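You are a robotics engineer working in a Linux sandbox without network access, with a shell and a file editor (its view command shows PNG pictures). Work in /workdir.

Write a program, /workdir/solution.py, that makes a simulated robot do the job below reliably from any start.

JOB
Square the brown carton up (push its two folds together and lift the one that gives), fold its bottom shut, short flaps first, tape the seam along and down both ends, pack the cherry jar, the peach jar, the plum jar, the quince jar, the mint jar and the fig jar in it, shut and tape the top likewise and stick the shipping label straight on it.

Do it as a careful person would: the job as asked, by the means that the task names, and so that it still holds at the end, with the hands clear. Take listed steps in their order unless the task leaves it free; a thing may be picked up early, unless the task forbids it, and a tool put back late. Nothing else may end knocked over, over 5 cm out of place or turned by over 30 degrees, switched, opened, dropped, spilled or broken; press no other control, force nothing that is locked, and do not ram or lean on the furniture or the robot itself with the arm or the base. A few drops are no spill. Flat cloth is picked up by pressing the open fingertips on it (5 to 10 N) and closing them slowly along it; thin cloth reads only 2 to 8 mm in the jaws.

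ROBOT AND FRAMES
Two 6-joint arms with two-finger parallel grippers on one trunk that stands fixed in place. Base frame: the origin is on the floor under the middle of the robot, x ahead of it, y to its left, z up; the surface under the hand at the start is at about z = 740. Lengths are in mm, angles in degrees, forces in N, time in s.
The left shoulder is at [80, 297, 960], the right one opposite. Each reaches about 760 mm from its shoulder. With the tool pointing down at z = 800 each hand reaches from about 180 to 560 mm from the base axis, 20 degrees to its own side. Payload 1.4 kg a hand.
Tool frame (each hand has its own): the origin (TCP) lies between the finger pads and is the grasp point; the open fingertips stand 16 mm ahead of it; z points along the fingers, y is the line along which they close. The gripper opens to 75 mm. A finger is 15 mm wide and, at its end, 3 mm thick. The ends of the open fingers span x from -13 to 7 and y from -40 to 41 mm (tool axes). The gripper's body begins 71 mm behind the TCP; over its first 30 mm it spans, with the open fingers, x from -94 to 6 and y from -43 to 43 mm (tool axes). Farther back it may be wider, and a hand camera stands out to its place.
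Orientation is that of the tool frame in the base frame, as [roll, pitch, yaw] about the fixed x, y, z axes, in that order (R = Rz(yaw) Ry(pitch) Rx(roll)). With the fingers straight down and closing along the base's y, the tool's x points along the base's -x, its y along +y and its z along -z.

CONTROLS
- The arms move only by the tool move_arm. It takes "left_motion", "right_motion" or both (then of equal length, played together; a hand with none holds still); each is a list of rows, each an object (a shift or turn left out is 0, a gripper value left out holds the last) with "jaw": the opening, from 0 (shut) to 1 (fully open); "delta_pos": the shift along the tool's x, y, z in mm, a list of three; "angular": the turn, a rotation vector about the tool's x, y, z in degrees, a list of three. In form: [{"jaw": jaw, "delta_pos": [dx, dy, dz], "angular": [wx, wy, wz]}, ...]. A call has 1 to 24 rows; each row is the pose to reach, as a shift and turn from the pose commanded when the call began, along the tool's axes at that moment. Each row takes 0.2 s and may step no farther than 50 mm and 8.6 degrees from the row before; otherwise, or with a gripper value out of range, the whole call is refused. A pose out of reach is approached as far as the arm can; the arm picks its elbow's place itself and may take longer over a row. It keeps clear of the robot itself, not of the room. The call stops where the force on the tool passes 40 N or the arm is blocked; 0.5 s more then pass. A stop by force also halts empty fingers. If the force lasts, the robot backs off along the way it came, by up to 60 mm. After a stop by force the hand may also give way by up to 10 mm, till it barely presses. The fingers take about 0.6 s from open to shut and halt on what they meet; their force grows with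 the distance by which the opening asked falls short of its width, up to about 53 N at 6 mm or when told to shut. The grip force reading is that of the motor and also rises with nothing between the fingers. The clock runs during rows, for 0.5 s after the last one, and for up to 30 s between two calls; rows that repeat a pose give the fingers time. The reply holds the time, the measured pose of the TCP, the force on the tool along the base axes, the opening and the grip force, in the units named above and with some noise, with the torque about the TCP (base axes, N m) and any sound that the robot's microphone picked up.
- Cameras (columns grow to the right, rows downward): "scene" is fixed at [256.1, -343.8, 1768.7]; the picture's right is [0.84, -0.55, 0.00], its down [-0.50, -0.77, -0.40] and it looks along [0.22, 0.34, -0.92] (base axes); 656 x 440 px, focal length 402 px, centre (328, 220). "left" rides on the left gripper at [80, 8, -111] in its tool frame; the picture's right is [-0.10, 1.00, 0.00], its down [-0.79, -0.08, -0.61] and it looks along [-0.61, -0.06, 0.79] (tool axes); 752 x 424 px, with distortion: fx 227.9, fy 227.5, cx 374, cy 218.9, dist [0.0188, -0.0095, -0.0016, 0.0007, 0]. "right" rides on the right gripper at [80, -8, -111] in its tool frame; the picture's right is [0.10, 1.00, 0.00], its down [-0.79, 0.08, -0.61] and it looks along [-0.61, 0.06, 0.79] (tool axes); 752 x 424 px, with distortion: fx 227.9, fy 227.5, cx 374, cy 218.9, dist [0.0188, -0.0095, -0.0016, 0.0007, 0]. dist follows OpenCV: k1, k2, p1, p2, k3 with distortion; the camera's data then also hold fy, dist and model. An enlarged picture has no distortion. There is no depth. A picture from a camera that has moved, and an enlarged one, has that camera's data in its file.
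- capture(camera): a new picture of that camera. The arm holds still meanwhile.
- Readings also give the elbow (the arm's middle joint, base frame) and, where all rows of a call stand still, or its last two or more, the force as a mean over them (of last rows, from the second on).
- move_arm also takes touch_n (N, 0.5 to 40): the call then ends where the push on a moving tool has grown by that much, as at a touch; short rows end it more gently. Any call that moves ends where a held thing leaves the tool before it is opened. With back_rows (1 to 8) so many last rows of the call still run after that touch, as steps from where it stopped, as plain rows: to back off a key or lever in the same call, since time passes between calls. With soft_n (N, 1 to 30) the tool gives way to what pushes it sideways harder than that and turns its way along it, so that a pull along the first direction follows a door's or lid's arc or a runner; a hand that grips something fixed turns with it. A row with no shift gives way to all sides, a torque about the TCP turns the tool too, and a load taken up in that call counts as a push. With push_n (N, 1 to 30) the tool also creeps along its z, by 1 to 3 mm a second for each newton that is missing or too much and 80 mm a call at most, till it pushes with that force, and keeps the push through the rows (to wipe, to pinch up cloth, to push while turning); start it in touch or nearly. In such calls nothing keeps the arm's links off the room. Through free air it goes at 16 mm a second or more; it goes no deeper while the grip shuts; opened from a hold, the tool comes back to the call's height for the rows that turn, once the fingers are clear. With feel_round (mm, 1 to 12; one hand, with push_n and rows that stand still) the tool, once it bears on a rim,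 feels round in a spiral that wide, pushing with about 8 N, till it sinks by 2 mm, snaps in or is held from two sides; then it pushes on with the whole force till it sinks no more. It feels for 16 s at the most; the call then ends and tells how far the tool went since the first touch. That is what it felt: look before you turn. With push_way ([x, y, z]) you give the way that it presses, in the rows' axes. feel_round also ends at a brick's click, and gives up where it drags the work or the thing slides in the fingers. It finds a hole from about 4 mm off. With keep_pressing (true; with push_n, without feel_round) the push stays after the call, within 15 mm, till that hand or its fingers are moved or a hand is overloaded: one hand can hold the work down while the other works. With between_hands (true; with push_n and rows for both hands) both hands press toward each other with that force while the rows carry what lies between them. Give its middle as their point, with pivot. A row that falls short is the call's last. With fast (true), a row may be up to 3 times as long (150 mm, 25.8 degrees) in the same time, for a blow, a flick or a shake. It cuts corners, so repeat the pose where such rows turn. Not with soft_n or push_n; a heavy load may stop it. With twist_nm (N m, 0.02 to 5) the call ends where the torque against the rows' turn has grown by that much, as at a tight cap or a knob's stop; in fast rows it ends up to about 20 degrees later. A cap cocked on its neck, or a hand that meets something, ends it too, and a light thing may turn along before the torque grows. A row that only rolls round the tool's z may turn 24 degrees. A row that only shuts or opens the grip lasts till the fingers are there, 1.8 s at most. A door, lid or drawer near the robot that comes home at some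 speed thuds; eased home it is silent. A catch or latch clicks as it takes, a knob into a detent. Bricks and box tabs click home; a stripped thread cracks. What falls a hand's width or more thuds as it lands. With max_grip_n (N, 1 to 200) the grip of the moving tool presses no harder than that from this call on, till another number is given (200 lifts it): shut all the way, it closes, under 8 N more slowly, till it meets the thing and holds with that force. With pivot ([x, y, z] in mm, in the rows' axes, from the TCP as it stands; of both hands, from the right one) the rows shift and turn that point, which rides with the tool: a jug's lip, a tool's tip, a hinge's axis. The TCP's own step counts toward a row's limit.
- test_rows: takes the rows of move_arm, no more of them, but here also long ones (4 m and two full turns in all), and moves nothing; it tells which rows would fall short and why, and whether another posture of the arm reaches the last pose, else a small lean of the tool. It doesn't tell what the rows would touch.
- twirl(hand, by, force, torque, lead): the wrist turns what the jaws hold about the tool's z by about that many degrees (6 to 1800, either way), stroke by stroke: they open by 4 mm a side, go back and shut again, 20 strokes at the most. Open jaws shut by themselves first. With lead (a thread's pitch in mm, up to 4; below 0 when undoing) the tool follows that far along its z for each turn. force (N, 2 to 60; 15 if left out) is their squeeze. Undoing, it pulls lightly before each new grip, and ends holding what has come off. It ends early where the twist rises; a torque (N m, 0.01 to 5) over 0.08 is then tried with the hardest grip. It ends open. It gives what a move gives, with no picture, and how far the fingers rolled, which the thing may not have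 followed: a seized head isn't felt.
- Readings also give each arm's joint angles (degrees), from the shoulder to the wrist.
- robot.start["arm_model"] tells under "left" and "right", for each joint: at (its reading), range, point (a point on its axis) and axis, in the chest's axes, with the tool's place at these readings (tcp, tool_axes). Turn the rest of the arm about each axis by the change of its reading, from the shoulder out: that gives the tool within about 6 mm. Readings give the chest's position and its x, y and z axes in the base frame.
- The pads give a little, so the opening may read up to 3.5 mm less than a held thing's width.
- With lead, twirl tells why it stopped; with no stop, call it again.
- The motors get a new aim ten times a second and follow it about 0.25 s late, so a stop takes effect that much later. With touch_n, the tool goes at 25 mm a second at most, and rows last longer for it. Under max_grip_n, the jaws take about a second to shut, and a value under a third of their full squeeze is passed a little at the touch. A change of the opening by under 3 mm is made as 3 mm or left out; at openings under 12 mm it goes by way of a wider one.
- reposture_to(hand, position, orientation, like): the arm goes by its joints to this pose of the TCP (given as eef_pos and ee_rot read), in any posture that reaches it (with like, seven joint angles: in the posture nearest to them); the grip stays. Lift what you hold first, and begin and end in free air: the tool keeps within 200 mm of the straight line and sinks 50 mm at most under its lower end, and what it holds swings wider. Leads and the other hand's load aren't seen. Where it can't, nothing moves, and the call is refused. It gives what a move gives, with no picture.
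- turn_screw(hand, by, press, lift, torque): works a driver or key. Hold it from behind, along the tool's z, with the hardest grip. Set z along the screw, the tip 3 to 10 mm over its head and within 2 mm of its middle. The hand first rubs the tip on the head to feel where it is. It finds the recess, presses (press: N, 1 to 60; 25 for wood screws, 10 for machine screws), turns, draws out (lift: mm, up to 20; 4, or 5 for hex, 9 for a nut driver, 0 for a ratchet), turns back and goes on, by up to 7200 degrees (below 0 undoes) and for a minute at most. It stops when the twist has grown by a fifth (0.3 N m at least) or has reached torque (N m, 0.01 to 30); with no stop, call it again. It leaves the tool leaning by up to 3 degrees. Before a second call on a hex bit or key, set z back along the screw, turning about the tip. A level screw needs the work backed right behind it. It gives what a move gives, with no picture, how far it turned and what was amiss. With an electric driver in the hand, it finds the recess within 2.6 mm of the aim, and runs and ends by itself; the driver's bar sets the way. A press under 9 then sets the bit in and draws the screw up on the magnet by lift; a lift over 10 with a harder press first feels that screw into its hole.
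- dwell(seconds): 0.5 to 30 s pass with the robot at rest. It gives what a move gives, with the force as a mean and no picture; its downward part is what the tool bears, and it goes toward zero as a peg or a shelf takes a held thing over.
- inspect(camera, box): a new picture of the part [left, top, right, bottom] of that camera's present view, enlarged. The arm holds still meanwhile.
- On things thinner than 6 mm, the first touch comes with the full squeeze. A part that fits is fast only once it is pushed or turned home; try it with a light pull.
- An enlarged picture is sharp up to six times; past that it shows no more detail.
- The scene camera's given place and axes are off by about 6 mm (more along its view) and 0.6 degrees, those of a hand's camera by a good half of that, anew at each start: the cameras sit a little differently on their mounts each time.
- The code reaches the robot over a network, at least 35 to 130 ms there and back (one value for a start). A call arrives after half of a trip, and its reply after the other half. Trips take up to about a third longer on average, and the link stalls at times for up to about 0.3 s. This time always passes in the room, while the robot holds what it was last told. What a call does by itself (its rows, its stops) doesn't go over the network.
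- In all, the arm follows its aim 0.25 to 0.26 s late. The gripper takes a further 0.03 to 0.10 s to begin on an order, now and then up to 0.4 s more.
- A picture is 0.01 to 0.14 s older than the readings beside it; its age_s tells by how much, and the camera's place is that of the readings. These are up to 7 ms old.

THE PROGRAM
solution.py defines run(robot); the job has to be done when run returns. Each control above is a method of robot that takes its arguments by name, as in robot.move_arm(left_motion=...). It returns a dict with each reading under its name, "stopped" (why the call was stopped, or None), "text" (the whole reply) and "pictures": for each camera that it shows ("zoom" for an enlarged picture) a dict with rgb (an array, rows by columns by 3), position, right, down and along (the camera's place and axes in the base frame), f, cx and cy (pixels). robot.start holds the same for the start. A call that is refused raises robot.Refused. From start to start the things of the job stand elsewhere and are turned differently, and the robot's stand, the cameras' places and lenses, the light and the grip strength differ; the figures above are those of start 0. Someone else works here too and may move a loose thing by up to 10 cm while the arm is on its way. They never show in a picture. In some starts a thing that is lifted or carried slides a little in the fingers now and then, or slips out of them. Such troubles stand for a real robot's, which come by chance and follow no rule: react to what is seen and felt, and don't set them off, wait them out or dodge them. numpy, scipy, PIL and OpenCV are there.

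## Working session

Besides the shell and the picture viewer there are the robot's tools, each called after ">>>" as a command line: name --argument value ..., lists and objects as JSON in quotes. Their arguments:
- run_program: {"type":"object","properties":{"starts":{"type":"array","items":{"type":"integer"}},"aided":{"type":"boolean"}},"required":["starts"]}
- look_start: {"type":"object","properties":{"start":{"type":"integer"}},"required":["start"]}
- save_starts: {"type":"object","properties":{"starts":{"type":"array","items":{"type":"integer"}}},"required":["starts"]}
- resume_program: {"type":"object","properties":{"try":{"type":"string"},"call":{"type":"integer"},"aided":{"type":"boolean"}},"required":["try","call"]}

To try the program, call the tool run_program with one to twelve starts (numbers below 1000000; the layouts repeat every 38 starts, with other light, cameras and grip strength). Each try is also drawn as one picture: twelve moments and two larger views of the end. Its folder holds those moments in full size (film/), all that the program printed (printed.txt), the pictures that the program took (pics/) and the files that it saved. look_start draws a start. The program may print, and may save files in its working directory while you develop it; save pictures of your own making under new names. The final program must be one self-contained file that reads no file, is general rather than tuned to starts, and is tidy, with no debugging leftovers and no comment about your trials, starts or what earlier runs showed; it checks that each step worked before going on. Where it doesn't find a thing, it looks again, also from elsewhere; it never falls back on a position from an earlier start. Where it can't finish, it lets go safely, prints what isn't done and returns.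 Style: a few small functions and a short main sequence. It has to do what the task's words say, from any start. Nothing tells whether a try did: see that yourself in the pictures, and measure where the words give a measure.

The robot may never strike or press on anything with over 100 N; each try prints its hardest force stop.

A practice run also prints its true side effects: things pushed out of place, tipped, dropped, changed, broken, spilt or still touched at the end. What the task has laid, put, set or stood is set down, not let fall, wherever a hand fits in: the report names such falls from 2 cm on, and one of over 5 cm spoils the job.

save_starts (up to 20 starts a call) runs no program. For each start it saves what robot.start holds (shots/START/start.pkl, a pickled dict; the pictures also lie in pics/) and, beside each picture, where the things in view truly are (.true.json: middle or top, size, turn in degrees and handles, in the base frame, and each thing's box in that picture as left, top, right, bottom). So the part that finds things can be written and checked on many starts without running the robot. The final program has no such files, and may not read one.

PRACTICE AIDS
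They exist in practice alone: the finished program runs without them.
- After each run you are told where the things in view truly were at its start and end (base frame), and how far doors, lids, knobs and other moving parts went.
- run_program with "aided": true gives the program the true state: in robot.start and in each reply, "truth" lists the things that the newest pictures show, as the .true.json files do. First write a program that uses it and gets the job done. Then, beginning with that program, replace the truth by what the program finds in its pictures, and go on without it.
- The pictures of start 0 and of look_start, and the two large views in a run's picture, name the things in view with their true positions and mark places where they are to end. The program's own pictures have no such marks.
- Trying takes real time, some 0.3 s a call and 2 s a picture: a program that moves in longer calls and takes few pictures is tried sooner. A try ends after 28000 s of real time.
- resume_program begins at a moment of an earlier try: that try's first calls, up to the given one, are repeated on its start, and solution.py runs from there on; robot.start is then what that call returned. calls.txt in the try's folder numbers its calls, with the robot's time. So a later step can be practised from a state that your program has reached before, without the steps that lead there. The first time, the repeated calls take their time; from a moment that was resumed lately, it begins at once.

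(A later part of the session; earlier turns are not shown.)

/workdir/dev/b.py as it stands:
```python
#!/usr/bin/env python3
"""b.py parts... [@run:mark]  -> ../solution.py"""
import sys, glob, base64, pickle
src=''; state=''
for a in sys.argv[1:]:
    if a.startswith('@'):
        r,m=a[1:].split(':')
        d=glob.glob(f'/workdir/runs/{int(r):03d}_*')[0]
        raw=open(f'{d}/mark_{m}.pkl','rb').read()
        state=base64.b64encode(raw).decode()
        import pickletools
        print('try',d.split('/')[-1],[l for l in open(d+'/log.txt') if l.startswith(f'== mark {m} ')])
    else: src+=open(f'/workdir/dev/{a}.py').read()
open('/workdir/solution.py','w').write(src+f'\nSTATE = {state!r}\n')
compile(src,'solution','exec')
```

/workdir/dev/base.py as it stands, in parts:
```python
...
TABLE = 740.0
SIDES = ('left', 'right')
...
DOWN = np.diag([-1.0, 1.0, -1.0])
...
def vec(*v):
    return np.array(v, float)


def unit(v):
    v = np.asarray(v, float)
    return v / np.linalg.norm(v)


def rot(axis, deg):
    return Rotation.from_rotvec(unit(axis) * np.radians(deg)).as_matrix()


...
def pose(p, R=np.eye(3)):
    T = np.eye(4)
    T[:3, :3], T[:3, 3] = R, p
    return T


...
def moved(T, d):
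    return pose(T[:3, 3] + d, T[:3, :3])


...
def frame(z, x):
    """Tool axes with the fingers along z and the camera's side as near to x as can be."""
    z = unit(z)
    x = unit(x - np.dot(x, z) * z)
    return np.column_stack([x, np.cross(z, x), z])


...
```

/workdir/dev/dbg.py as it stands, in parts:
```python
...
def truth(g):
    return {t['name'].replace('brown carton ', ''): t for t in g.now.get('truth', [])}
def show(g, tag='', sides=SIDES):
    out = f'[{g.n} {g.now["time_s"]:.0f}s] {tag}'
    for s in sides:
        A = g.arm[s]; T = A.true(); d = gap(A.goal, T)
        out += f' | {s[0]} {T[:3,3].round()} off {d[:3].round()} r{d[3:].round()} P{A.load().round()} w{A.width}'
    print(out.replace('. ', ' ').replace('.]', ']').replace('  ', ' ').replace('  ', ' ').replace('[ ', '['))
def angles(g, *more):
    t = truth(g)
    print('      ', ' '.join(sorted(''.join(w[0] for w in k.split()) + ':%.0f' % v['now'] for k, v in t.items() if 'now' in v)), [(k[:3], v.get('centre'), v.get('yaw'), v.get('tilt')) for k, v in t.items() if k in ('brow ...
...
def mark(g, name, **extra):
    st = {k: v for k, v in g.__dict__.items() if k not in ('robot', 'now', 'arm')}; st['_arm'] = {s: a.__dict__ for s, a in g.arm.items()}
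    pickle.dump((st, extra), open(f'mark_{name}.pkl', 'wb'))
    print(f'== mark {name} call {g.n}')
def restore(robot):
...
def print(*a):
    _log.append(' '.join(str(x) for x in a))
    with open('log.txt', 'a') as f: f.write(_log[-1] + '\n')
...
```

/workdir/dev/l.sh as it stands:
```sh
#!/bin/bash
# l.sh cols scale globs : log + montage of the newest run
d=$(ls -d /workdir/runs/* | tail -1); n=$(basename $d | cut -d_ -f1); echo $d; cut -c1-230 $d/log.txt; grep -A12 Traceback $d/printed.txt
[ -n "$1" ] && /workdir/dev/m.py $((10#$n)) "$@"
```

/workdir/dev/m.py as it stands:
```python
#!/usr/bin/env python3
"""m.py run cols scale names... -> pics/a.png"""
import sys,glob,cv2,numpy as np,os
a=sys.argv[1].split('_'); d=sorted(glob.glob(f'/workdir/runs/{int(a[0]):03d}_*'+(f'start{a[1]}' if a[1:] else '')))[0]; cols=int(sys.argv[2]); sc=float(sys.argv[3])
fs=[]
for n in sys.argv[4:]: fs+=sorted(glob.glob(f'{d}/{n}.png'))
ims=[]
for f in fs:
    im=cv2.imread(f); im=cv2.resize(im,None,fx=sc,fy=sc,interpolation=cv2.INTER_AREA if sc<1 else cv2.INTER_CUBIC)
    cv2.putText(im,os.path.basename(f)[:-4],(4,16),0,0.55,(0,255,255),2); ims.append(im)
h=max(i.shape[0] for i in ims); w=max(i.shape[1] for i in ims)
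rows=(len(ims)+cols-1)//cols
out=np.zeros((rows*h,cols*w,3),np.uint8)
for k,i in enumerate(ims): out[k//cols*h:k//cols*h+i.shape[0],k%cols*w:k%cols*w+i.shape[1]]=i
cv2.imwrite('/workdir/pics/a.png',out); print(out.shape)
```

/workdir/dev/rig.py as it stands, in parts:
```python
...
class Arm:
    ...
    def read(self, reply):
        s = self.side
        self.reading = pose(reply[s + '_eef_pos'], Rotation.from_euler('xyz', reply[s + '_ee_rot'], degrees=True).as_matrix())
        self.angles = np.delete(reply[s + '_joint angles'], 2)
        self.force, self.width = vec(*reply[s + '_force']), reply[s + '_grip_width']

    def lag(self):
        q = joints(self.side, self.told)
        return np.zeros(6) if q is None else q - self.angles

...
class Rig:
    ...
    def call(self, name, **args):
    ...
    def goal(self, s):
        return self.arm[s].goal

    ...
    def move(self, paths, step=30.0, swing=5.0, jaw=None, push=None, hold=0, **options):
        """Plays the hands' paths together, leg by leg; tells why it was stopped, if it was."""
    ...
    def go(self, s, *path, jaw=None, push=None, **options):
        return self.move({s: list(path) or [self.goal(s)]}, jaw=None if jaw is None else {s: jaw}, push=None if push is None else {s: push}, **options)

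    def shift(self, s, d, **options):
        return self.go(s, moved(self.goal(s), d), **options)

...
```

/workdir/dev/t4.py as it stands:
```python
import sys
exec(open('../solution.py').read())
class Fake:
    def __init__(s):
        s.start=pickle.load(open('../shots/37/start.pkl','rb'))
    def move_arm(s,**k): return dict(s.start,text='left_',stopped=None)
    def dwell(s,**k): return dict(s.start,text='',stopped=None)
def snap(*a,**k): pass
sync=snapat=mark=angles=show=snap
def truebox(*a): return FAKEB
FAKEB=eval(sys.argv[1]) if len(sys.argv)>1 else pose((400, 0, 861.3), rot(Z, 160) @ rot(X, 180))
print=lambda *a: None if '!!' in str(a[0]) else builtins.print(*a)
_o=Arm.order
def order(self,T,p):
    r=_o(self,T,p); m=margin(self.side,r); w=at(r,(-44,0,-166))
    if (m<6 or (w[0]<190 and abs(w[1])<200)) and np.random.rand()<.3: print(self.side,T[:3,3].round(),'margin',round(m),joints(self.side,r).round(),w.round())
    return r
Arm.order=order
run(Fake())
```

>>> resume_program --try "016_start37" --call 32 --aided true

```text
start 37: the program ran to its end; ended at 58 s after 11 calls; force stops 0; side effects: post carton right is still touched; post carton left is still touched; picture: runs/024_start37/film.png
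truly, at the start (base frame, mm): brown carton middle [440.0, 110.0, 742.0], turned -90.0 degrees; cherry jar middle [634.0, 268.0, 770.0], turned 34.0 degrees; brown carton inside top [400.0, 110.0, 818.0], turned -90.0 degrees; peach jar middle [479.0, 336.0, 770.0], turned -90.0 degrees; plum jar middle [425.0, 478.0, 770.0], turned -170.0 degrees; quince jar middle [345.0, 316.0, 770.0], turned 68.0 degrees; mint jar middle [628.0, 180.0, 770.0], turned 109.0 degrees; fig jar middle [629.0, 368.0, 770.0], turned 34.0 degrees; shipping label middle [525.0, -390.0, 815.0], turned -90.0 degrees; brown carton back bottom flap middle [356.0, -40.0, 751.0], turned to 0.0 degrees (shut 90.0, open 0.0); brown carton right bottom flap middle [360.0, -75.0, 744.0], turned to -0.0 degrees (shut 90.0, open 0.0); brown carton left bottom flap middle [360.0, 145.0, 748.0], turned to 0.0 degrees (shut 90.0, open 0.0); brown carton front bottom flap middle [356.0, 110.0, 742.0], turned to 0.0 degrees (shut 90.0, open 0.0); brown carton back wall middle [440.0, -40.0, 751.0], turned to 178.0 degrees (shut 90.0, open 0.0); brown carton right wall middle [440.0, -75.0, 744.0], turned to 2.0 degrees (shut 90.0, open 0.0); brown carton left wall middle [440.0, 145.0, 748.0], turned to 2.0 degrees (shut 90.0, open 0.0)
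truly, at the end (base frame, mm): brown carton middle [448.0, -2.0, 789.0], turned -77.0 degrees; cherry jar middle [634.0, 268.0, 770.0], turned 34.0 degrees; brown carton inside top [401.0, 21.0, 858.0], turned -77.0 degrees; peach jar middle [479.0, 336.0, 770.0], turned -90.0 degrees; quince jar middle [345.0, 316.0, 770.0], turned 68.0 degrees; mint jar middle [628.0, 180.0, 770.0], turned 109.0 degrees; fig jar middle [629.0, 368.0, 770.0], turned 34.0 degrees; shipping label middle [525.0, -390.0, 815.0], turned -90.0 degrees; brown carton right bottom flap middle [397.0, -134.0, 911.0], turned to -0.0 degrees (shut 90.0, open 0.0); brown carton right wall middle [475.0, -116.0, 911.0], turned to 51.2 degrees (shut 90.0, open 0.0); brown carton left wall middle [428.0, 81.0, 817.0], turned to 51.2 degrees (shut 90.0, open 0.0); brown carton left bottom flap middle [350.0, 62.0, 817.0], turned to -0.0 degrees (shut 90.0, open 0.0); brown carton back bottom flap middle [374.0, -52.0, 939.0], turned to -0.0 degrees (shut 90.0, open 0.0); brown carton left top flap middle [506.0, 99.0, 817.0], turned to 0.0 degrees (shut 90.0, open 0.0); brown carton back wall middle [455.0, -33.0, 939.0], turned to 128.8 degrees (shut 90.0, open 0.0); brown carton right top flap middle [553.0, -97.0, 911.0], turned to -0.0 degrees (shut 90.0, open 0.0)
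truly, parts that move: brown carton back bottom flap turns from 90 (shut) to 0 (open) degrees: 0 at the start, 0 to 0 on the way, -0 at the end; brown carton right bottom flap turns from 90 (shut) to 0 (open) degrees: -0 at the start, -0 to -0 on the way, -0 at the end; brown carton left bottom flap turns from 90 (shut) to 0 (open) degrees: 0 at the start, 0 to 0 on the way, -0 at the end; brown carton front bottom flap turns from 90 (shut) to 0 (open) degrees: 0 at the start, 0 to 0 on the way, 0 at the end; brown carton back wall turns from 90 (shut) to 0 (open) degrees: 178 at the start, 90.9 to 178 on the way, 128.8 at the end; brown carton right wall turns from 90 (shut) to 0 (open) degrees: 2 at the start, 2 to 89.1 on the way, 51.2 at the end; brown carton left wall turns from 90 (shut) to 0 (open) degrees: 2 at the start, 2 to 89.1 on the way, 51.2 at the end; brown carton back top flap turns from 90 (shut) to 0 (open) degrees: 0 at the start, 0 to 0 on the way, 0 at the end
```

```bash
cd /workdir/dev; ./l.sh 2 0.9 u2 u3
```

```text
/workdir/runs/024_start37
       bbf:0 btf:0 bw:91 lw:89 rbf:-0 rtf:-0 rw:89 [('bro', [440.0, -27.0, 742.0], -87.0, 0)]
       box [440.2 -27.9 818.6] x [ -6. 100.   1.] z [100.   6.  -0.]
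sync right [-0.5 -0.4 -0.1 -0.1  0.1 -0. ]
[35 53s] | l [427 130 826] off [1 5 -1] r[0 1 1] P[9 -11 -8] w50.4 | r [446 -178 822] off [3 3 -2] r[0 1 -1] P[-4 -7 3] w50.4
[37 56s] squeeze | l [429 96 831] off [2 -4 5] r[-0 -1 -0] P[-1 -15 3] w50.4 | r [443 -154 825] off [1 3 1] r[-0 -1 0] P[-4 14 4] w50.4
[39 57s] | l [429 84 889] off [1 -16 23] r[-3 -4 -4] P[-2 -8 -2] w50.4 | r [438 -142 876] off [-3 14 11] r[3 -1 3] P[-8 1 3] w50.4
[array([ 0.7,  0.2,  0.3,  0.8, -3.8,  0.9]), array([ 0.3, -0.1, -0. ,  2.9, -4.7,  0.3])]
       bbf:-0 bw:126 lbf:-0 ltf:0 lw:54 rbf:-0 rw:54 [('bro', [448.0, -3.0, 786.0], -77.0, 24)]
       bbf:-0 bw:128 lbf:-0 ltf:0 lw:52 rbf:-0 rtf:-0 rw:52 [('bro', [448.0, -2.0, 789.0], -77.0, 25)]
       bbf:-0 bw:129 lbf:-0 ltf:0 lw:51 rbf:-0 rtf:-0 rw:51 [('bro', [448.0, -2.0, 789.0], -77.0, 26)]
       box [452.8 -21.6 864.4] x [-24.  92. -32.] z [97. 26.  2.]
== mark stand call 43
(382, 1354, 3)
```

View /workdir/pics/a.png

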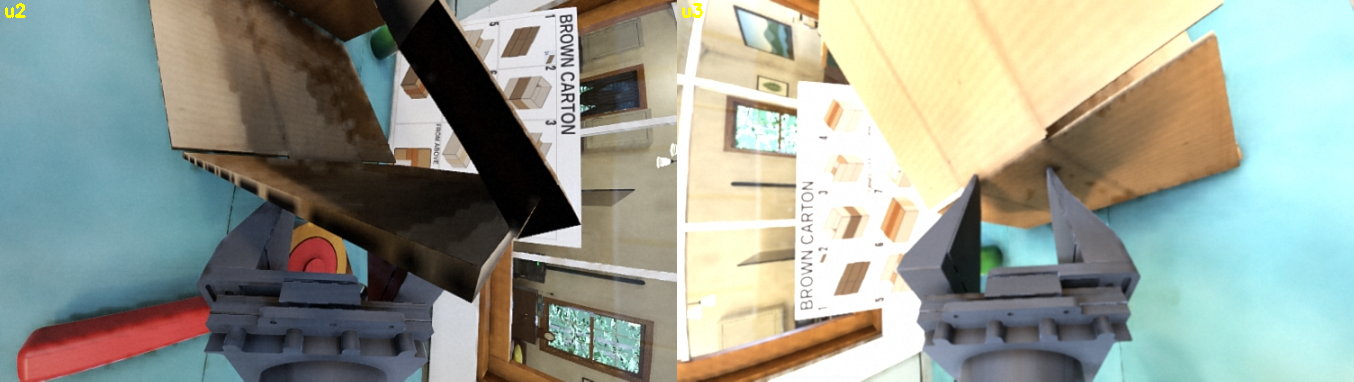

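```bash
cd /workdir/dev
cat > s4.py <<'EOF'
L, R = SIDES
HALF = vec(113.5, 78.5, 121.3)
def held(p, Rm, local=(0, 0, 16)):
    return pose(np.asarray(p, float) - Rm @ vec(*local), Rm)
def sc(deg):
    return np.sin(np.radians(deg)), np.cos(np.radians(deg))
def rested(B, half=HALF):
    return moved(B, (0, 0, TABLE - B[2, 3] + np.abs(B[2, :3]) @ half))
def stand(g, B, end, yaw, skew=35):
    def grip(e, back=0):
        F = pose((0, 76.5, -46), rot(X, e))
        Rm = rot(Y, skew) @ frame(Z, -X)
        return F @ pose(vec(0, 0, -38) - back * Rm[:, 2], Rm)
    g.move({R: [moved(B @ grip(25, 70), (0, 0, 40)), B @ grip(8, 70)], L: moved(g.goal(L), (0, 60, 30))}, jaw={R: 50}); show(g)
    g.go(R, B @ grip(8), step=12); g.grip(R, 0); show(g, 'pinch'); snap(g, 'p0'); angles(g)
    def stage(s, yaw, e):
        return rested(pose(B[:3, 3] + s * (end - B[:3, 3]), rot(Z, yaw) @ rot(B[:3, 0], 90 * s) @ B[:3, :3])) @ grip(e)
    g.go(R, *[stage(s, 0, 8 - 8 * s) for s in np.linspace(.1, .5, 5)], step=15); show(g, 'half'); snap(g, 'p1'); angles(g)
    g.go(R, *[stage(s, 0, 8 - 8 * s) for s in np.linspace(.6, 1, 5)], step=15); show(g, 'up'); truebox(g, 'p2')
    g.go(R, *[moved(stage(1, yaw * s, 0), (0, 0, 3)) for s in np.linspace(.1, 1, 10)], stage(1, yaw, 0), step=15); show(g); truebox(g, 'p3')
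    g.grip(R, 30); g.shift(R, -60 * g.goal(R)[:3, 2])
EOF
cat > e5.py <<'EOF'
def run(robot):
    g, _ = restore(robot)
    B = truebox(g, "a0"); sync(g, R)
    stand(g, B, vec(390, -20, 0), -113)
    truebox(g, 'b1')
    mark(g, 'stand')
EOF
./b.py base rig calv dbg s4 e5 @16:square; python3 t4.py "pose((440,-28,818.6),np.column_stack([Y,Z,X]))"
```

```text
try 016_start37 ['== mark square call 32\n']
left [439. 293. 980.] margin 5 [-12.  33.  67.  83.  56.  -9.] [ 464.  388. 1121.]
left [439. 301. 984.] margin 3 [-13.  34.  65.  85.  56. -10.] [ 464.  395. 1125.]
left [439. 303. 985.] margin 3 [-14.  34.  64.  85.  56. -11.] [ 464.  397. 1126.]
left [439. 317. 992.] margin 0 [-15.  36.  60.  88.  57. -13.] [ 466.  412. 1133.]
left [439. 325. 996.] margin 1 [-16.  37.  57.  87.  58. -14.] [ 469.  420. 1136.]
left [439. 327. 997.] margin 0 [-17.  38.  57.  88.  58. -15.] [ 470.  423. 1137.]
right [318. -71. 974.] margin 21 [ 61. -25. 154. -19. 114. -58.] [ 161. -122. 1066.]
left [ 439.  334. 1001.] margin 0 [-18.  39.  54.  88.  58. -16.] [ 472.  431. 1140.]
right [313. -70. 975.] margin 18 [ 62. -27. 157. -22. 112. -63.] [ 154. -125. 1061.]
left [ 439.  337. 1002.] margin 0 [-18.  39.  53.  88.  58. -16.] [ 473.  433. 1142.]
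right [306. -68. 959.] margin 10 [ 64. -21. 165. -40. 116. -71.] [ 142. -129. 1026.]
right [304. -68. 942.] margin 5 [ 66. -11. 170. -59. 119. -74.] [ 136. -130.  997.]
right [300. -68. 908.] margin 0 [ 69.  27. 174. -88. 123. -83.] [ 123. -138.  914.]
right [328. -48. 904.] margin 0 [ 63.  29. 167. -88. 115. -84.] [ 154. -114.  917.]
right [347. -35. 902.] margin 0 [ 61.  30. 162. -88. 113. -84.] [174. -99. 918.]
right [356. -28. 900.] margin 0 [ 59.  31. 160. -88. 112. -84.] [184. -92. 918.]
right [356. -28. 900.] margin 0 [ 59.  31. 160. -88. 112. -84.] [183. -92. 918.]
right [359. -28. 910.] margin 3 [ 59.  22. 159. -85. 111. -79.] [189. -90. 949.]
```

```bash
cd /workdir/dev; python3 - <<'EOF'
s=open('s4.py').read()
s=s.replace("skew=35","skew=45").replace("pose(vec(0, 0, -38) -","pose(vec(-20, 0, -42) -").replace("[moved(B @ grip(25, 70), (0, 0, 40)), B @ grip(8, 70)], L: moved(g.goal(L), (0, 60, 30))}, jaw={R: 50})","[moved(B @ grip(40, 60), (0, 0, 30)), moved(B @ grip(28, 65), (0, 0, -25))]}, jaw={R: 75})")
s=s.replace("g.go(R, B @ grip(8), step=12); g.grip(R, 0)","g.go(R, moved(B @ grip(25), (0, 0, -8)), step=12); g.go(R, B @ grip(25), jaw=0, hold=3)").replace("8 - 8 * s","25 - 25 * s")
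open('s4.py','w').write(s)
EOF
./b.py base rig calv dbg s4 e5 @16:square; python3 t4.py "pose((440,-28,818.6),np.column_stack([Y,Z,X]))"
```

```text
try 016_start37 ['== mark square call 32\n']
```

>>> resume_program --try "016_start37" --call 32 --aided true

```text
start 37: the program ran to its end; ended at 74 s after 17 calls; force stops 0; side effects: none; picture: runs/025_start37/film.png
truly, at the start (base frame, mm): brown carton middle [440.0, 110.0, 742.0], turned -90.0 degrees; cherry jar middle [634.0, 268.0, 770.0], turned 34.0 degrees; brown carton inside top [400.0, 110.0, 818.0], turned -90.0 degrees; peach jar middle [479.0, 336.0, 770.0], turned -90.0 degrees; plum jar middle [425.0, 478.0, 770.0], turned -170.0 degrees; quince jar middle [345.0, 316.0, 770.0], turned 68.0 degrees; mint jar middle [628.0, 180.0, 770.0], turned 109.0 degrees; fig jar middle [629.0, 368.0, 770.0], turned 34.0 degrees; shipping label middle [525.0, -390.0, 815.0], turned -90.0 degrees; brown carton back bottom flap middle [356.0, -40.0, 751.0], turned to 0.0 degrees (shut 90.0, open 0.0); brown carton right bottom flap middle [360.0, -75.0, 744.0], turned to -0.0 degrees (shut 90.0, open 0.0); brown carton left bottom flap middle [360.0, 145.0, 748.0], turned to 0.0 degrees (shut 90.0, open 0.0); brown carton front bottom flap middle [356.0, 110.0, 742.0], turned to 0.0 degrees (shut 90.0, open 0.0); brown carton back wall middle [440.0, -40.0, 751.0], turned to 178.0 degrees (shut 90.0, open 0.0); brown carton right wall middle [440.0, -75.0, 744.0], turned to 2.0 degrees (shut 90.0, open 0.0); brown carton left wall middle [440.0, 145.0, 748.0], turned to 2.0 degrees (shut 90.0, open 0.0)
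truly, at the end (base frame, mm): brown carton middle [425.0, 56.0, 861.0], turned 160.0 degrees; cherry jar middle [634.0, 268.0, 770.0], turned 34.0 degrees; brown carton inside top [400.0, -17.0, 901.0], turned 160.0 degrees; peach jar middle [479.0, 336.0, 770.0], turned -90.0 degrees; plum jar middle [425.0, 478.0, 770.0], turned -170.0 degrees; quince jar middle [345.0, 316.0, 770.0], turned 68.0 degrees; mint jar middle [628.0, 180.0, 770.0], turned 109.0 degrees; fig jar middle [629.0, 368.0, 770.0], turned 34.0 degrees; shipping label middle [525.0, -390.0, 815.0], turned -90.0 degrees; brown carton back bottom flap middle [368.0, -88.0, 945.0], turned to -0.8 degrees (shut 90.0, open 0.0); brown carton right bottom flap middle [292.0, 22.0, 941.0], turned to -0.0 degrees (shut 90.0, open 0.0); brown carton back wall middle [368.0, -87.0, 861.0], turned to 92.3 degrees (shut 90.0, open 0.0); brown carton right wall middle [291.0, 22.0, 861.0], turned to 87.7 degrees (shut 90.0, open 0.0); brown carton front bottom flap middle [425.0, 55.0, 945.0], turned to 0.3 degrees (shut 90.0, open 0.0); brown carton left bottom flap middle [502.0, -53.0, 941.0], turned to -0.0 degrees (shut 90.0, open 0.0); brown carton back top flap middle [368.0, -87.0, 778.0], turned to -0.0 degrees (shut 90.0, open 0.0)
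truly, parts that move: brown carton back bottom flap turns from 90 (shut) to 0 (open) degrees: 0 at the start, -13.2 to 0 on the way, -0.8 at the end; brown carton right bottom flap turns from 90 (shut) to 0 (open) degrees: -0 at the start, -0 to -0 on the way, -0 at the end; brown carton left bottom flap turns from 90 (shut) to 0 (open) degrees: 0 at the start, 0 to 0 on the way, -0 at the end; brown carton front bottom flap turns from 90 (shut) to 0 (open) degrees: 0 at the start, 0 to 0.3 on the way, 0.3 at the end; brown carton back wall turns from 90 (shut) to 0 (open) degrees: 178 at the start, 90.9 to 178 on the way, 92.3 at the end; brown carton right wall turns from 90 (shut) to 0 (open) degrees: 2 at the start, 2 to 89.1 on the way, 87.7 at the end; brown carton left wall turns from 90 (shut) to 0 (open) degrees: 2 at the start, 2 to 89.1 on the way, 89.1 at the end; brown carton back top flap turns from 90 (shut) to 0 (open) degrees: 0 at the start, -0.1 to 0 on the way, -0 at the end
```

```bash
cd /workdir/dev; ./l.sh 3 0.7 p0 p1 p2 p3 b1
```

```text
/workdir/runs/025_start37
       bbf:0 btf:0 bw:91 lw:89 rbf:-0 rtf:-0 rw:89 [('bro', [440.0, -27.0, 742.0], -87.0, 0)]
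       box [440.2 -27.9 818.6] x [ -6. 100.   1.] z [100.   6.  -0.]
sync right [-0.7 -0.5 -0.5 -0.1  0.1 -0. ]
   !! margin right [ 40.3 -19.2 175.3 -51.1  78.8 -74.6]
[36 55s] | l [436 281 975] off [-3 2 1] r[-1 0 -0] P[-0 -1 -1] w0.0 | r [317 -103 902] off [-3 -1 -10] r[-2 2 0] P[-1 -2 6] w75.0
[38 58s] pinch | l [436 281 975] off [-3 2 1] r[-1 0 -0] P[-0 -1 -1] w0.0 | r [364 -53 927] off [6 0 14] r[-0 -4 -0] P[0 0 -3] w2.8
       bbf:-13 btf:0 bw:92 fbf:0 lbf:-0 rbf:-0 rw:88 [('bro', [431.0, -25.0, 751.0], -88.0, 7)]
[40 61s] half | l [436 281 975] off [-3 2 1] r[-1 0 -0] P[-0 -1 -1] w0.0 | r [416 -47 1003] off [0 -3 -1] r[0 0 -1] P[-1 1 -1] w2.5
       bbf:-3 btf:0 bw:92 fbf:0 lbf:-0 rbf:-0 rw:88 [('bro', [336.0, -22.0, 840.0], -87.0, 55)]
[42 64s] up | l [436 281 975] off [-3 2 1] r[-1 0 -0] P[-0 -1 -1] w0.0 | r [469 -33 951] off [1 3 1] r[0 0 -1] P[-2 -2 1] w2.5
       bbf:-1 btf:-0 bw:92 fbf:0 lbf:-0 rbf:-0 rw:88 [('bro', [312.0, -12.0, 862.0], -87.0, 90)]
       box [388.8 -11.8 861.5] x [ -3. 100.  -1.] z [   0.   -1. -100.]
[45 71s] | l [436 281 974] off [-3 2 1] r[-1 0 -0] P[-0 -1 -1] w0.0 | r [345 -80 951] off [1 5 1] r[0 -0 1] P[3 -1 -3] w2.5
       bbf:-1 btf:-0 bw:92 fbf:0 lbf:-0 rbf:-0 rw:88 [('bro', [425.0, 56.0, 861.0], 160.0, 90)]
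       box [396.2 -15.7 861.1] x [ 94. -35.  -0.] z [  -0.   -0. -100.]
       bbf:-1 btf:-0 bw:92 fbf:0 lbf:-0 rbf:-0 rw:88 [('bro', [425.0, 56.0, 861.0], 160.0, 90)]
       box [396.2 -15.7 861.1] x [ 94. -35.  -0.] z [  -0.   -0. -100.]
== mark stand call 49
(616, 1377, 3)
```

View /workdir/pics/a.png

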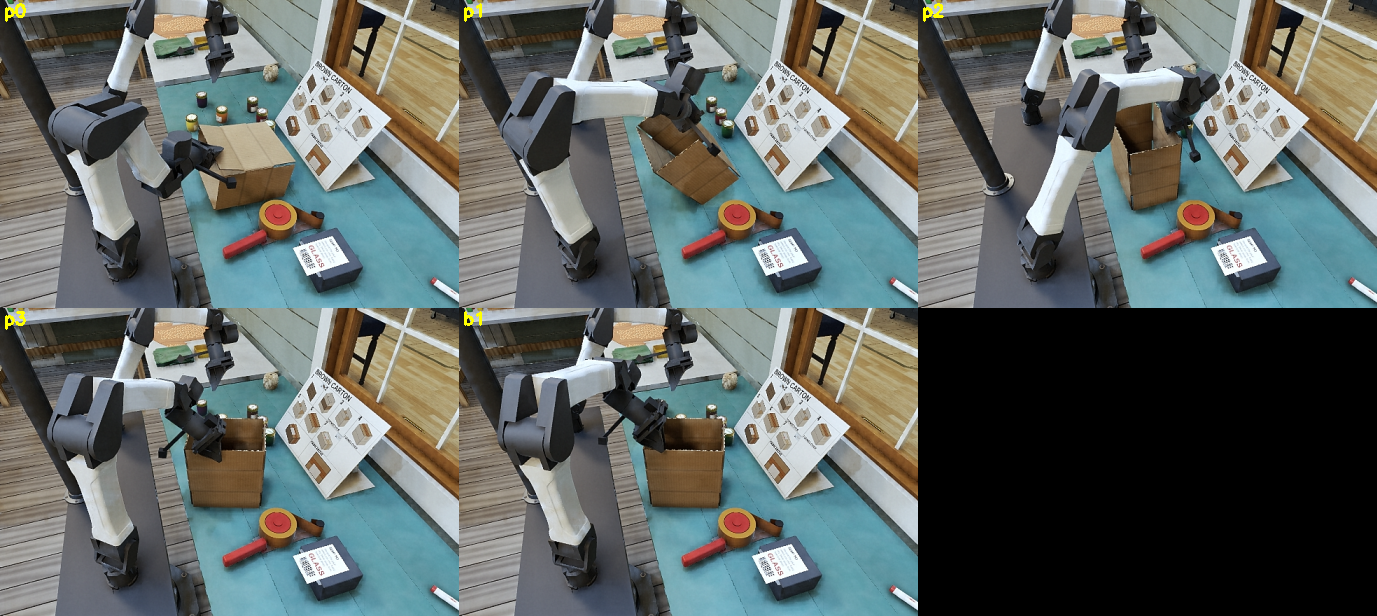

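```bash
cd /workdir/dev
cat > e6.py <<'EOF'
def run(robot):
    g, _ = restore(robot)
    def where(tag):
        snap(g, 't'); t = truth(g); b = t['back wall']['centre']; show(g, tag, [R]); print('     back wall', b, g.arm[R].lag())
    where('start')
    y = -40
    for name, Rm, local, jaw, F in (('closed5', rot(Y, -12) @ DOWN, (0, 0, 16), 0, 5), ('closed15', rot(Y, -12) @ DOWN, (0, 0, 16), 0, 15), ('edge10', rot(Y, -45) @ DOWN, (7, 0, 16), 0, 10), ('pad10', rot(X, 30) @ DOWN, (0, -22, 16), 40, 10)):
        c = vec(*truth(g)['back wall']['centre']) + (0, 60, 2)
        g.go(R, held(c + (0, 0, 60), Rm, local), jaw=jaw); g.go(R, held(c, Rm, local), step=15); g.go(R, push=(0, 0, -F)); where(name)
        g.shift(R, (0, -30, 0), step=5); where('dragged')
        g.shift(R, (0, 30, 0), step=5); where('back')
        g.shift(R, (0, 0, 40), push=(0, 0, 0))
EOF
./b.py base rig calv dbg s4 e6
```

```text
(no output)
```

>>> run_program --starts '[37]' --aided true

```text
start 37: the program ran to its end; ended at 37 s after 37 calls; force stops 0; side effects: none; picture: runs/026_start37/film.png
truly, at the start (base frame, mm): brown carton middle [440.0, 110.0, 742.0], turned -90.0 degrees; cherry jar middle [634.0, 268.0, 770.0], turned 34.0 degrees; brown carton inside top [400.0, 110.0, 818.0], turned -90.0 degrees; peach jar middle [479.0, 336.0, 770.0], turned -90.0 degrees; plum jar middle [425.0, 478.0, 770.0], turned -170.0 degrees; quince jar middle [345.0, 316.0, 770.0], turned 68.0 degrees; mint jar middle [628.0, 180.0, 770.0], turned 109.0 degrees; fig jar middle [629.0, 368.0, 770.0], turned 34.0 degrees; shipping label middle [525.0, -390.0, 815.0], turned -90.0 degrees; brown carton back bottom flap middle [356.0, -40.0, 751.0], turned to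 0.0 degrees (shut 90.0, open 0.0); brown carton right bottom flap middle [360.0, -75.0, 744.0], turned to -0.0 degrees (shut 90.0, open 0.0); brown carton left bottom flap middle [360.0, 145.0, 748.0], turned to 0.0 degrees (shut 90.0, open 0.0); brown carton front bottom flap middle [356.0, 110.0, 742.0], turned to 0.0 degrees (shut 90.0, open 0.0); brown carton back wall middle [440.0, -40.0, 751.0], turned to 178.0 degrees (shut 90.0, open 0.0); brown carton right wall middle [440.0, -75.0, 744.0], turned to 2.0 degrees (shut 90.0, open 0.0); brown carton left wall middle [440.0, 145.0, 748.0], turned to 2.0 degrees (shut 90.0, open 0.0)
truly, at the end (base frame, mm): brown carton middle [424.0, 75.0, 742.0], turned -89.0 degrees; cherry jar middle [634.0, 268.0, 770.0], turned 34.0 degrees; brown carton inside top [385.0, 75.0, 818.0], turned -89.0 degrees; peach jar middle [479.0, 336.0, 770.0], turned -90.0 degrees; plum jar middle [425.0, 478.0, 770.0], turned -170.0 degrees; quince jar middle [345.0, 316.0, 770.0], turned 68.0 degrees; mint jar middle [628.0, 180.0, 770.0], turned 109.0 degrees; fig jar middle [629.0, 368.0, 770.0], turned 34.0 degrees; shipping label middle [525.0, -390.0, 815.0], turned -90.0 degrees; brown carton back wall middle [426.0, -75.0, 751.0], turned to 178.0 degrees (shut 90.0, open 0.0); brown carton left wall middle [424.0, 110.0, 748.0], turned to 2.0 degrees (shut 90.0, open 0.0); brown carton front top flap middle [508.0, 76.0, 742.0], turned to 0.1 degrees (shut 90.0, open 0.0); brown carton front bottom flap middle [341.0, 74.0, 742.0], turned to 0.1 degrees (shut 90.0, open 0.0); brown carton back top flap middle [510.0, -74.0, 751.0], turned to 0.0 degrees (shut 90.0, open 0.0); brown carton back bottom flap middle [343.0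, -76.0, 751.0], turned to 0.0 degrees (shut 90.0, open 0.0); brown carton left top flap middle [504.0, 111.0, 748.0], turned to 0.0 degrees (shut 90.0, open 0.0)
truly, parts that move: brown carton back bottom flap turns from 90 (shut) to 0 (open) degrees: 0 at the start, 0 to 0 on the way, 0 at the end; brown carton right bottom flap turns from 90 (shut) to 0 (open) degrees: -0 at the start, -0 to -0 on the way, -0 at the end; brown carton left bottom flap turns from 90 (shut) to 0 (open) degrees: 0 at the start, 0 to 0 on the way, 0 at the end; brown carton front bottom flap turns from 90 (shut) to 0 (open) degrees: 0 at the start, 0 to 0.1 on the way, 0.1 at the end; brown carton back wall turns from 90 (shut) to 0 (open) degrees: 178 at the start, 178 to 178 on the way, 178 at the end; brown carton right wall turns from 90 (shut) to 0 (open) degrees: 2 at the start, 2 to 2 on the way, 2 at the end; brown carton left wall turns from 90 (shut) to 0 (open) degrees: 2 at the start, 2 to 2 on the way, 2 at the end; brown carton back top flap turns from 90 (shut) to 0 (open) degrees: 0 at the start, 0 to 0 on the way, 0 at the end
```

```bash
cd /workdir/dev; ./l.sh
```

```text
/workdir/runs/026_start37
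[1 0s] start | r [278 -14 960] off [0 0 0] r[0 0 0] P[0 -0 -0] w75.0
     back wall [440.0, -40.0, 751.0] [-0.   0.1 -0.1  0.   0.1  0.1]
[5 4s] closed5 | r [439 21 767] off [3 1 -1] r[0 -1 1] P[1 -0 -5] w0.0
     back wall [440.0, -40.0, 751.0] [-0.1  0.7  0.1  0.2  0.6 -0.4]
[7 6s] dragged | r [441 2 768] off [4 12 -1] r[3 -1 0] P[-0 -2 -1] w0.0
     back wall [440.0, -56.0, 751.0] [-0.1 -0.1  0.6  1.3  1.1 -1.4]
[9 8s] back | r [437 4 767] off [0 -16 -1] r[-4 -0 -0] P[-1 3 -6] w0.0
     back wall [438.0, -51.0, 751.0] [ 0.3  0.4  0.4 -0.6 -1.4  1.3]
[14 12s] closed15 | r [440 6 765] off [6 -3 -4] r[-0 -1 0] P[-0 0 -12] w0.0
     back wall [437.0, -51.0, 751.0] [ 0.2  1.6  0.3  1.3  0.4 -0.4]
[16 14s] dragged | r [438 4 766] off [4 25 -3] r[6 -0 -0] P[-1 -7 -5] w0.0
     back wall [437.0, -51.0, 751.0] [-0.4  0.7  0.6  4.6  3.5 -2.6]
[18 16s] back | r [437 7 765] off [3 -2 -4] r[-1 -1 -0] P[-2 -1 -11] w0.0
     back wall [437.0, -51.0, 751.0] [0.2 1.4 0.5 2.8 0.1 0.8]
[23 22s] edge10 | r [428 6 767] off [1 -1 -3] r[-1 -2 -0] P[-2 -1 -7] w0.0
     back wall [434.0, -53.0, 751.0] [-0.1  0.8 -0.2  4.7 -2.1 -0.5]
[25 24s] dragged | r [427 -11 768] off [-1 12 -2] r[3 0 1] P[-4 -4 -2] w0.0
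     back wall [433.0, -57.0, 751.0] [-0.3  0.3  0.3  5.4 -0.3 -1.7]
[27 25s] back | r [425 -7 766] off [-3 -14 -3] r[-4 -1 -1] P[1 2 -12] w0.0
     back wall [433.0, -57.0, 751.0] [-0.   1.1 -0.   3.1 -3.6  1.3]
[32 32s] pad10 | r [430 19 775] off [0 4 -2] r[1 -1 1] P[0 -2 -6] w39.5
     back wall [430.0, -56.0, 751.0] [-0.3  0.6  0.9  0.8  2.5 -1.6]
[34 33s] dragged | r [430 -7 776] off [-0 8 -2] r[2 -0 1] P[1 -6 -2] w39.5
     back wall [428.0, -78.0, 751.0] [-0.4  0.1  0.3  1.8  3.9 -2.4]
[36 35s] back | r [425 -3 772] off [-5 -18 -6] r[-4 1 -0] P[-1 7 -14] w39.8
     back wall [428.0, -78.0, 751.0] [ 0.6  1.5 -0.1 -0.6  1.3  0.7]
```

```bash
cd /workdir/dev
cat >> dbg.py <<'EOF'
def resync(g):
    for s in SIDES:
        g.arm[s].read(g.robot.start); sync(g, s)
def upper(B):
    """frame at the centre of the box, z up, x along seam pointing away from robot (or left)"""
    x = unit(B[:3, 0] * (1, 1, 0)); x = x * np.sign(x[0] + 0.3 * x[1])
    return pose(B[:3, 3], np.column_stack([x, np.cross(Z, x), Z]))
EOF
sed -i 's/^sync=/resync=sync=/' t4.py
cat > e7.py <<'EOF'
def run(robot):
    g, _ = restore(robot); resync(g)
    g.grip(R, 30); g.shift(R, -50 * g.goal(R)[:3, 2]); g.go(R, held((400, -200, 1030), frame((0, .6, -.8), -Y)), jaw=0)
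    W = upper(truebox(g, 'a0'))
    sg = {L: 1, R: -1}
    def tipat(s, ang, r=52, off=0, lean=None):
        si, co = sc(ang)
        lean = np.interp(ang, (0, 90, 150), (38, 35, 20)) if lean is None else lean
        p = (sg[s] * (110 - r * si + (3.5 + off) * co), 0, 42 + r * co + (3.5 + off) * si)
        return W @ held(p, frame((-sg[s] * np.sin(np.radians(lean)), 0, -np.cos(np.radians(lean))), sg[s] * X), (np.interp(ang, (0, 60, 130), (-10, -2, 7)), 0, 16))
    def both(angs, **k): g.move({s: [tipat(s, a, **k) for a in angs] for s in SIDES}, step=15)
    def look(tag): snap(g, 'c' + tag); print(tag); angles(g)
    g.move({s: [moved(tipat(s, 0, off=25), (0, 0, 60)), tipat(s, 0, off=15)] for s in SIDES}, jaw={L: 0, R: 0}); show(g)
    both(range(0, 46, 15)); show(g); look('45'); both([30, 15]); both([0], off=10); look('45r')
    both(range(0, 91, 15)); show(g); look('90'); both([75, 60, 45, 30, 15]); both([0], off=10); look('90r')
    both(range(0, 106, 15)); show(g); look('105'); both([90, 75, 60, 45, 30, 15]); both([0], off=10); look('105r')
    both(range(0, 106, 15)); g.call('dwell', seconds=20); both([90, 75, 60, 45, 30, 15]); both([0], off=10); look('105h')
    both(range(15, 151, 15)); show(g); look('150'); both([135, 120, 105, 90, 75, 60]); look('150r')
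    mark(g, 'shorts')
EOF
./b.py base rig calv dbg s4 e7 @25:stand; python3 t4.py "pose((388.8,-11.8,861.5),np.column_stack([Y,X,-Z]))"; grep -n . ../runs/025_start37/calls.txt | sed -n '41,45p'
```

```text
try 025_start37 ['== mark stand call 49\n']
45
45r
90
90r
105
105r
105h
150
150r
41:41 61.1 s capture
42:42 63.8 s move_arm
43:43 63.9 s capture
44:44 69.4 s move_arm
45:45 71.4 s move_arm
```

>>> resume_program --try "025_start37" --call 43 --aided true

```text
start 37: the program ran to its end; ended at 122 s after 31 calls; force stops 3, the hardest at 54 N; side effects: post carton back bottom is still touched; picture: runs/027_start37/film.png
truly, at the start (base frame, mm): brown carton middle [440.0, 110.0, 742.0], turned -90.0 degrees; cherry jar middle [634.0, 268.0, 770.0], turned 34.0 degrees; brown carton inside top [400.0, 110.0, 818.0], turned -90.0 degrees; peach jar middle [479.0, 336.0, 770.0], turned -90.0 degrees; plum jar middle [425.0, 478.0, 770.0], turned -170.0 degrees; quince jar middle [345.0, 316.0, 770.0], turned 68.0 degrees; mint jar middle [628.0, 180.0, 770.0], turned 109.0 degrees; fig jar middle [629.0, 368.0, 770.0], turned 34.0 degrees; shipping label middle [525.0, -390.0, 815.0], turned -90.0 degrees; brown carton back bottom flap middle [356.0, -40.0, 751.0], turned to 0.0 degrees (shut 90.0, open 0.0); brown carton right bottom flap middle [360.0, -75.0, 744.0], turned to -0.0 degrees (shut 90.0, open 0.0); brown carton left bottom flap middle [360.0, 145.0, 748.0], turned to 0.0 degrees (shut 90.0, open 0.0); brown carton front bottom flap middle [356.0, 110.0, 742.0], turned to 0.0 degrees (shut 90.0, open 0.0); brown carton back wall middle [440.0, -40.0, 751.0], turned to 178.0 degrees (shut 90.0, open 0.0); brown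 carton right wall middle [440.0, -75.0, 744.0], turned to 2.0 degrees (shut 90.0, open 0.0); brown carton left wall middle [440.0, 145.0, 748.0], turned to 2.0 degrees (shut 90.0, open 0.0)
truly, at the end (base frame, mm): brown carton middle [175.0, -200.0, 819.0], turned -92.0 degrees; cherry jar middle [634.0, 268.0, 770.0], turned 34.0 degrees; brown carton inside top [251.0, -190.0, 858.0], turned -92.0 degrees; peach jar middle [479.0, 336.0, 770.0], turned -90.0 degrees; plum jar middle [425.0, 478.0, 770.0], turned -170.0 degrees; quince jar middle [345.0, 316.0, 770.0], turned 68.0 degrees; mint jar middle [628.0, 180.0, 770.0], turned 109.0 degrees; fig jar middle [629.0, 368.0, 770.0], turned 34.0 degrees; shipping label middle [525.0, -390.0, 815.0], turned -90.0 degrees; brown carton back bottom flap middle [327.0, -167.0, 898.0], turned to -0.6 degrees (shut 90.0, open 0.0); brown carton right bottom flap middle [247.0, -279.0, 929.0], turned to -0.0 degrees (shut 90.0, open 0.0); brown carton left bottom flap middle [253.0, -66.0, 861.0], turned to 1.3 degrees (shut 90.0, open 0.0); brown carton back wall middle [328.0, -192.0, 818.0], turned to 85.4 degrees (shut 90.0, open 0.0); brown carton right wall middle [248.0, -303.0, 852.0], turned to 94.6 degrees (shut 90.0, open 0.0); brown carton front bottom flap middle [173.0, -175.0, 898.0], turned to 0.3 degrees (shut 90.0, open 0.0); brown carton left wall middle [254.0, -90.0, 784.0], turned to 94.6 degrees (shut 90.0, open 0.0)
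truly, parts that move: brown carton back bottom flap turns from 90 (shut) to 0 (open) degrees: 0 at the start, -13.2 to 3.7 on the way, -0.6 at the end; brown carton right bottom flap turns from 90 (shut) to 0 (open) degrees: -0 at the start, -0 to -0 on the way, -0 at the end; brown carton left bottom flap turns from 90 (shut) to 0 (open) degrees: 0 at the start, -2.3 to 1.3 on the way, 1.3 at the end; brown carton front bottom flap turns from 90 (shut) to 0 (open) degrees: 0 at the start, 0 to 0.3 on the way, 0.3 at the end; brown carton back wall turns from 90 (shut) to 0 (open) degrees: 178 at the start, 45 to 178 on the way, 85.4 at the end; brown carton right wall turns from 90 (shut) to 0 (open) degrees: 2 at the start, 2 to 135 on the way, 94.6 at the end; brown carton left wall turns from 90 (shut) to 0 (open) degrees: 2 at the start, 2 to 135 on the way, 94.6 at the end; brown carton back top flap turns from 90 (shut) to 0 (open) degrees: 0 at the start, -0.1 to 0.2 on the way, 0.2 at the end
```

```bash
cd /workdir/dev; ./l.sh 3 0.7 c45 c90 c105h c150 c150r
```

```text
/workdir/runs/027_start37
sync left [0. 0. 0. 0. 0. 0.]
sync right [ 0.1 -0.2  0.4 -0.   0.1  0.1]
       bbf:-2 btf:0 bw:96 fbf:0 lbf:-0 rbf:-0 rw:84 [('bro', [246.0, -166.0, 902.0], -89.0, 88)]
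       box [ 323.1 -172.2  906.4] x [  3.  98. -18.] z [  5. -18. -98.]
   !! margin right [  2.7  12.5  76.   87.   52.2 -87.9]
   !! margin right [  1.6  11.8  76.7  87.9  51.7 -89.2]
   !! margin right [  0.4  11.   77.3  88.8  51.4 -90.5]
   !! margin right [ -0.7  10.3  77.8  89.8  51.  -91.9]
   !! margin right [ -2.    9.7  78.3  90.8  50.8 -93.3]
   !! margin right [ -3.2   9.1  78.8  91.9  50.6 -94.8]
   !! margin right [ -4.5   8.5  79.2  93.   50.6 -96.3]
   !! margin right [ -5.8   8.   79.5  94.1  50.6 -97.8]
   !! margin right [ -7.1   7.5  79.8  95.3  50.8 -99.4]
   !! margin right [  -8.5    7.1   80.1   96.5   51.1 -101. ]
   !! margin right [  -9.9    6.7   80.2   97.7   51.5 -102.7]
   !! margin right [ -11.4    6.4   80.4   99.    52.  -104.4]
   !! margin right [ -12.8    6.1   80.5  100.2   52.7 -106.1]
   !! margin right [ -14.4    5.8   80.5  101.5   52.9 -107.9]
   !! margin right [ -15.9    5.6   80.6  102.8   53.1 -109.7]
   !! margin right [ -17.5    5.5   80.5  104.1   53.3 -111.5]
   !! margin right [ -19.1    5.4   80.4  105.4   53.6 -113.3]
   !! margin right [ -20.7    5.3   80.2  106.7   53.9 -115.2]
   !! margin right [ -22.3    5.3   79.9  108.    54.2 -117. ]
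   !! margin right [ -21.2    3.6   86.6  100.3   53.4 -113.5]
   !! margin right [ -20.5    2.4   92.6   95.1   52.5 -112.6]
   !! margin right [ -19.8    1.5   98.    90.1   51.7 -111.8]
[56 75s] | l [328 -27 1009] off [0 -1 2] r[0 -0 0] P[1 -2 -3] w0.0 | r [348 -303 1019] off [29 15 12] r[5 -9 -1] P[-4 -6 -6] w2.5
   !! margin right [ -16.6   -0.1   99.4   87.9   50.7 -107.9]
[57 77s] | l [325 -80 996] off [-1 4 -2] r[1 0 1] P[1 -1 0] w0.0 | r [333 -249 1009] off [13 12 11] r[4 -5 1] P[-1 -1 -11] w2.5
45
       bbf:-12 bw:45 fbf:0 lbf:0 lw:135 rbf:-0 rw:135 [('bro', [249.0, -303.0, 860.0], -92.0, 72)]
   !! margin right [ -13.4   -1.1  100.2   87.9   50.5 -106.1]
   !! margin right [ -16.3    0.2   99.3   89.9   51.8 -109.7]
   !! margin right [ -19.2    1.5   98.1   91.8   53.5 -113.3]
45r
       bbf:-11 bw:61 fbf:0 lbf:0 lw:119 rbf:-0 rw:119 [('bro', [243.0, -311.0, 855.0], -92.0, 71)]
   !! margin right [ -16.6   -0.1   99.4   87.9   51.3 -107.9]
   >> ['stopped in row 8 (right hand): the force on the tool passed its limit at 41 N (the readings are from after the stop); the commanded pose is now the measured one']
[62 82s] | l [327 -108 966] off [0 0 0] r[0 0 0] P[0 -0 -0] w0.0 | r [347 -231 994] off [0 0 0] r[0 0 0] P[-0 -0 0] w2.2
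90
       bbf:4 bw:45 fbf:0 lbf:-2 lw:135 rbf:-0 rw:135 [('bro', [256.0, -290.0, 869.0], -91.0, 84)]
   !! margin right [ -13.4   -1.1  100.2   87.9   50.5 -106.1]
   >> ['right hand out of reach, approached as far as the arm can: row 7 (row 7: joint 4 at its end (1 is at the shoulder); short by 8.0 mm and 0.0 degrees)']
   !! margin right [ -14.4   -0.5  100.    88.8   51.3 -107.9]
   !! margin right [ -16.8    0.5   99.1   90.3   52.4 -110.6]
   !! margin right [ -19.2    1.5   98.1   91.8   53.5 -113.3]
   >> ['right hand out of reach, approached as far as the arm can: row 1 (row 1: joint 4 at its end (1 is at the shoulder); short by 9.0 mm and 1.0 degrees)']
90r
       bbf:-8 bw:77 fbf:0 lbf:-0 lw:103 rbf:-0 rw:103 [('bro', [185.0, -261.0, 859.0], -91.0, 80)]
   !! margin right [ -14.9   -0.3   99.9   89.1   51.8 -108.7]
   !! margin right [ -17.     0.5   99.1   90.3   53.  -110.7]
[67 88s] | l [312 -117 950] off [-13 -9 -4] r[3 3 1] P[4 -1 -6] w0.0 | r [316 -220 966] off [-6 16 12] r[7 0 -0] P[4 -3 -16] w2.2
105
       bbf:-2 bw:66 fbf:0 lbf:1 lw:114 rbf:-0 rw:114 [('bro', [181.0, -227.0, 844.0], -92.0, 87)]
   !! margin right [ -13.4   -1.1  100.2   87.9   50.5 -106.1]
   !! margin right [ -16.3    0.2   99.3   89.9   51.8 -109.7]
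   !! margin right [ -19.2    1.5   98.1   91.8   53.5 -113.3]
105r
       bbf:-4 bw:93 fbf:0 lbf:1 lw:87 rbf:-0 rw:87 [('bro', [184.0, -261.0, 858.0], -92.0, 84)]
   !! margin right [ -16.6   -0.1   99.4   87.9   51.3 -107.9]
   !! margin right [ -13.4   -1.1  100.2   87.9   50.5 -106.1]
   !! margin right [ -16.3    0.2   99.3   89.9   51.8 -109.7]
   !! margin right [ -19.2    1.5   98.1   91.8   53.5 -113.3]
   >> ['right hand out of reach, approached as far as the arm can: row 1 (row 1: joint 4 at its end (1 is at the shoulder); short by 20.0 mm and 2.0 degrees)']
105h
       bbf:-5 bw:92 fbf:0 lbf:1 lw:88 rbf:-0 rw:88 [('bro', [168.0, -251.0, 858.0], -91.0, 85)]
   >> ['stopped in row 11 (right hand): the force on the tool passed its limit at 54 N (the readings are from after the stop) (hand on the other arm); the commanded pose is now the measured one']
[77 120s] | l [315 -118 937] off [0 0 0] r[0 0 0] P[-0 0 0] w0.0 | r [324 -219 952] off [0 0 0] r[0 0 0] P[0 0 -0] w2.5
150
       bbf:0 bw:85 fbf:0 lbf:1 lw:95 rbf:-0 rw:95 [('bro', [175.0, -205.0, 820.0], -92.0, 89)]
   >> ['stopped in row 5 (right hand): the force on the tool passed its limit at 40 N (the readings are from after the stop); the commanded pose is now the measured one']
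150r
       bbf:-1 bw:85 fbf:0 lbf:1 lw:95 rbf:-0 rw:95 [('bro', [175.0, -200.0, 819.0], -92.0, 89)]
== mark shorts call 80
(616, 1377, 3)
```

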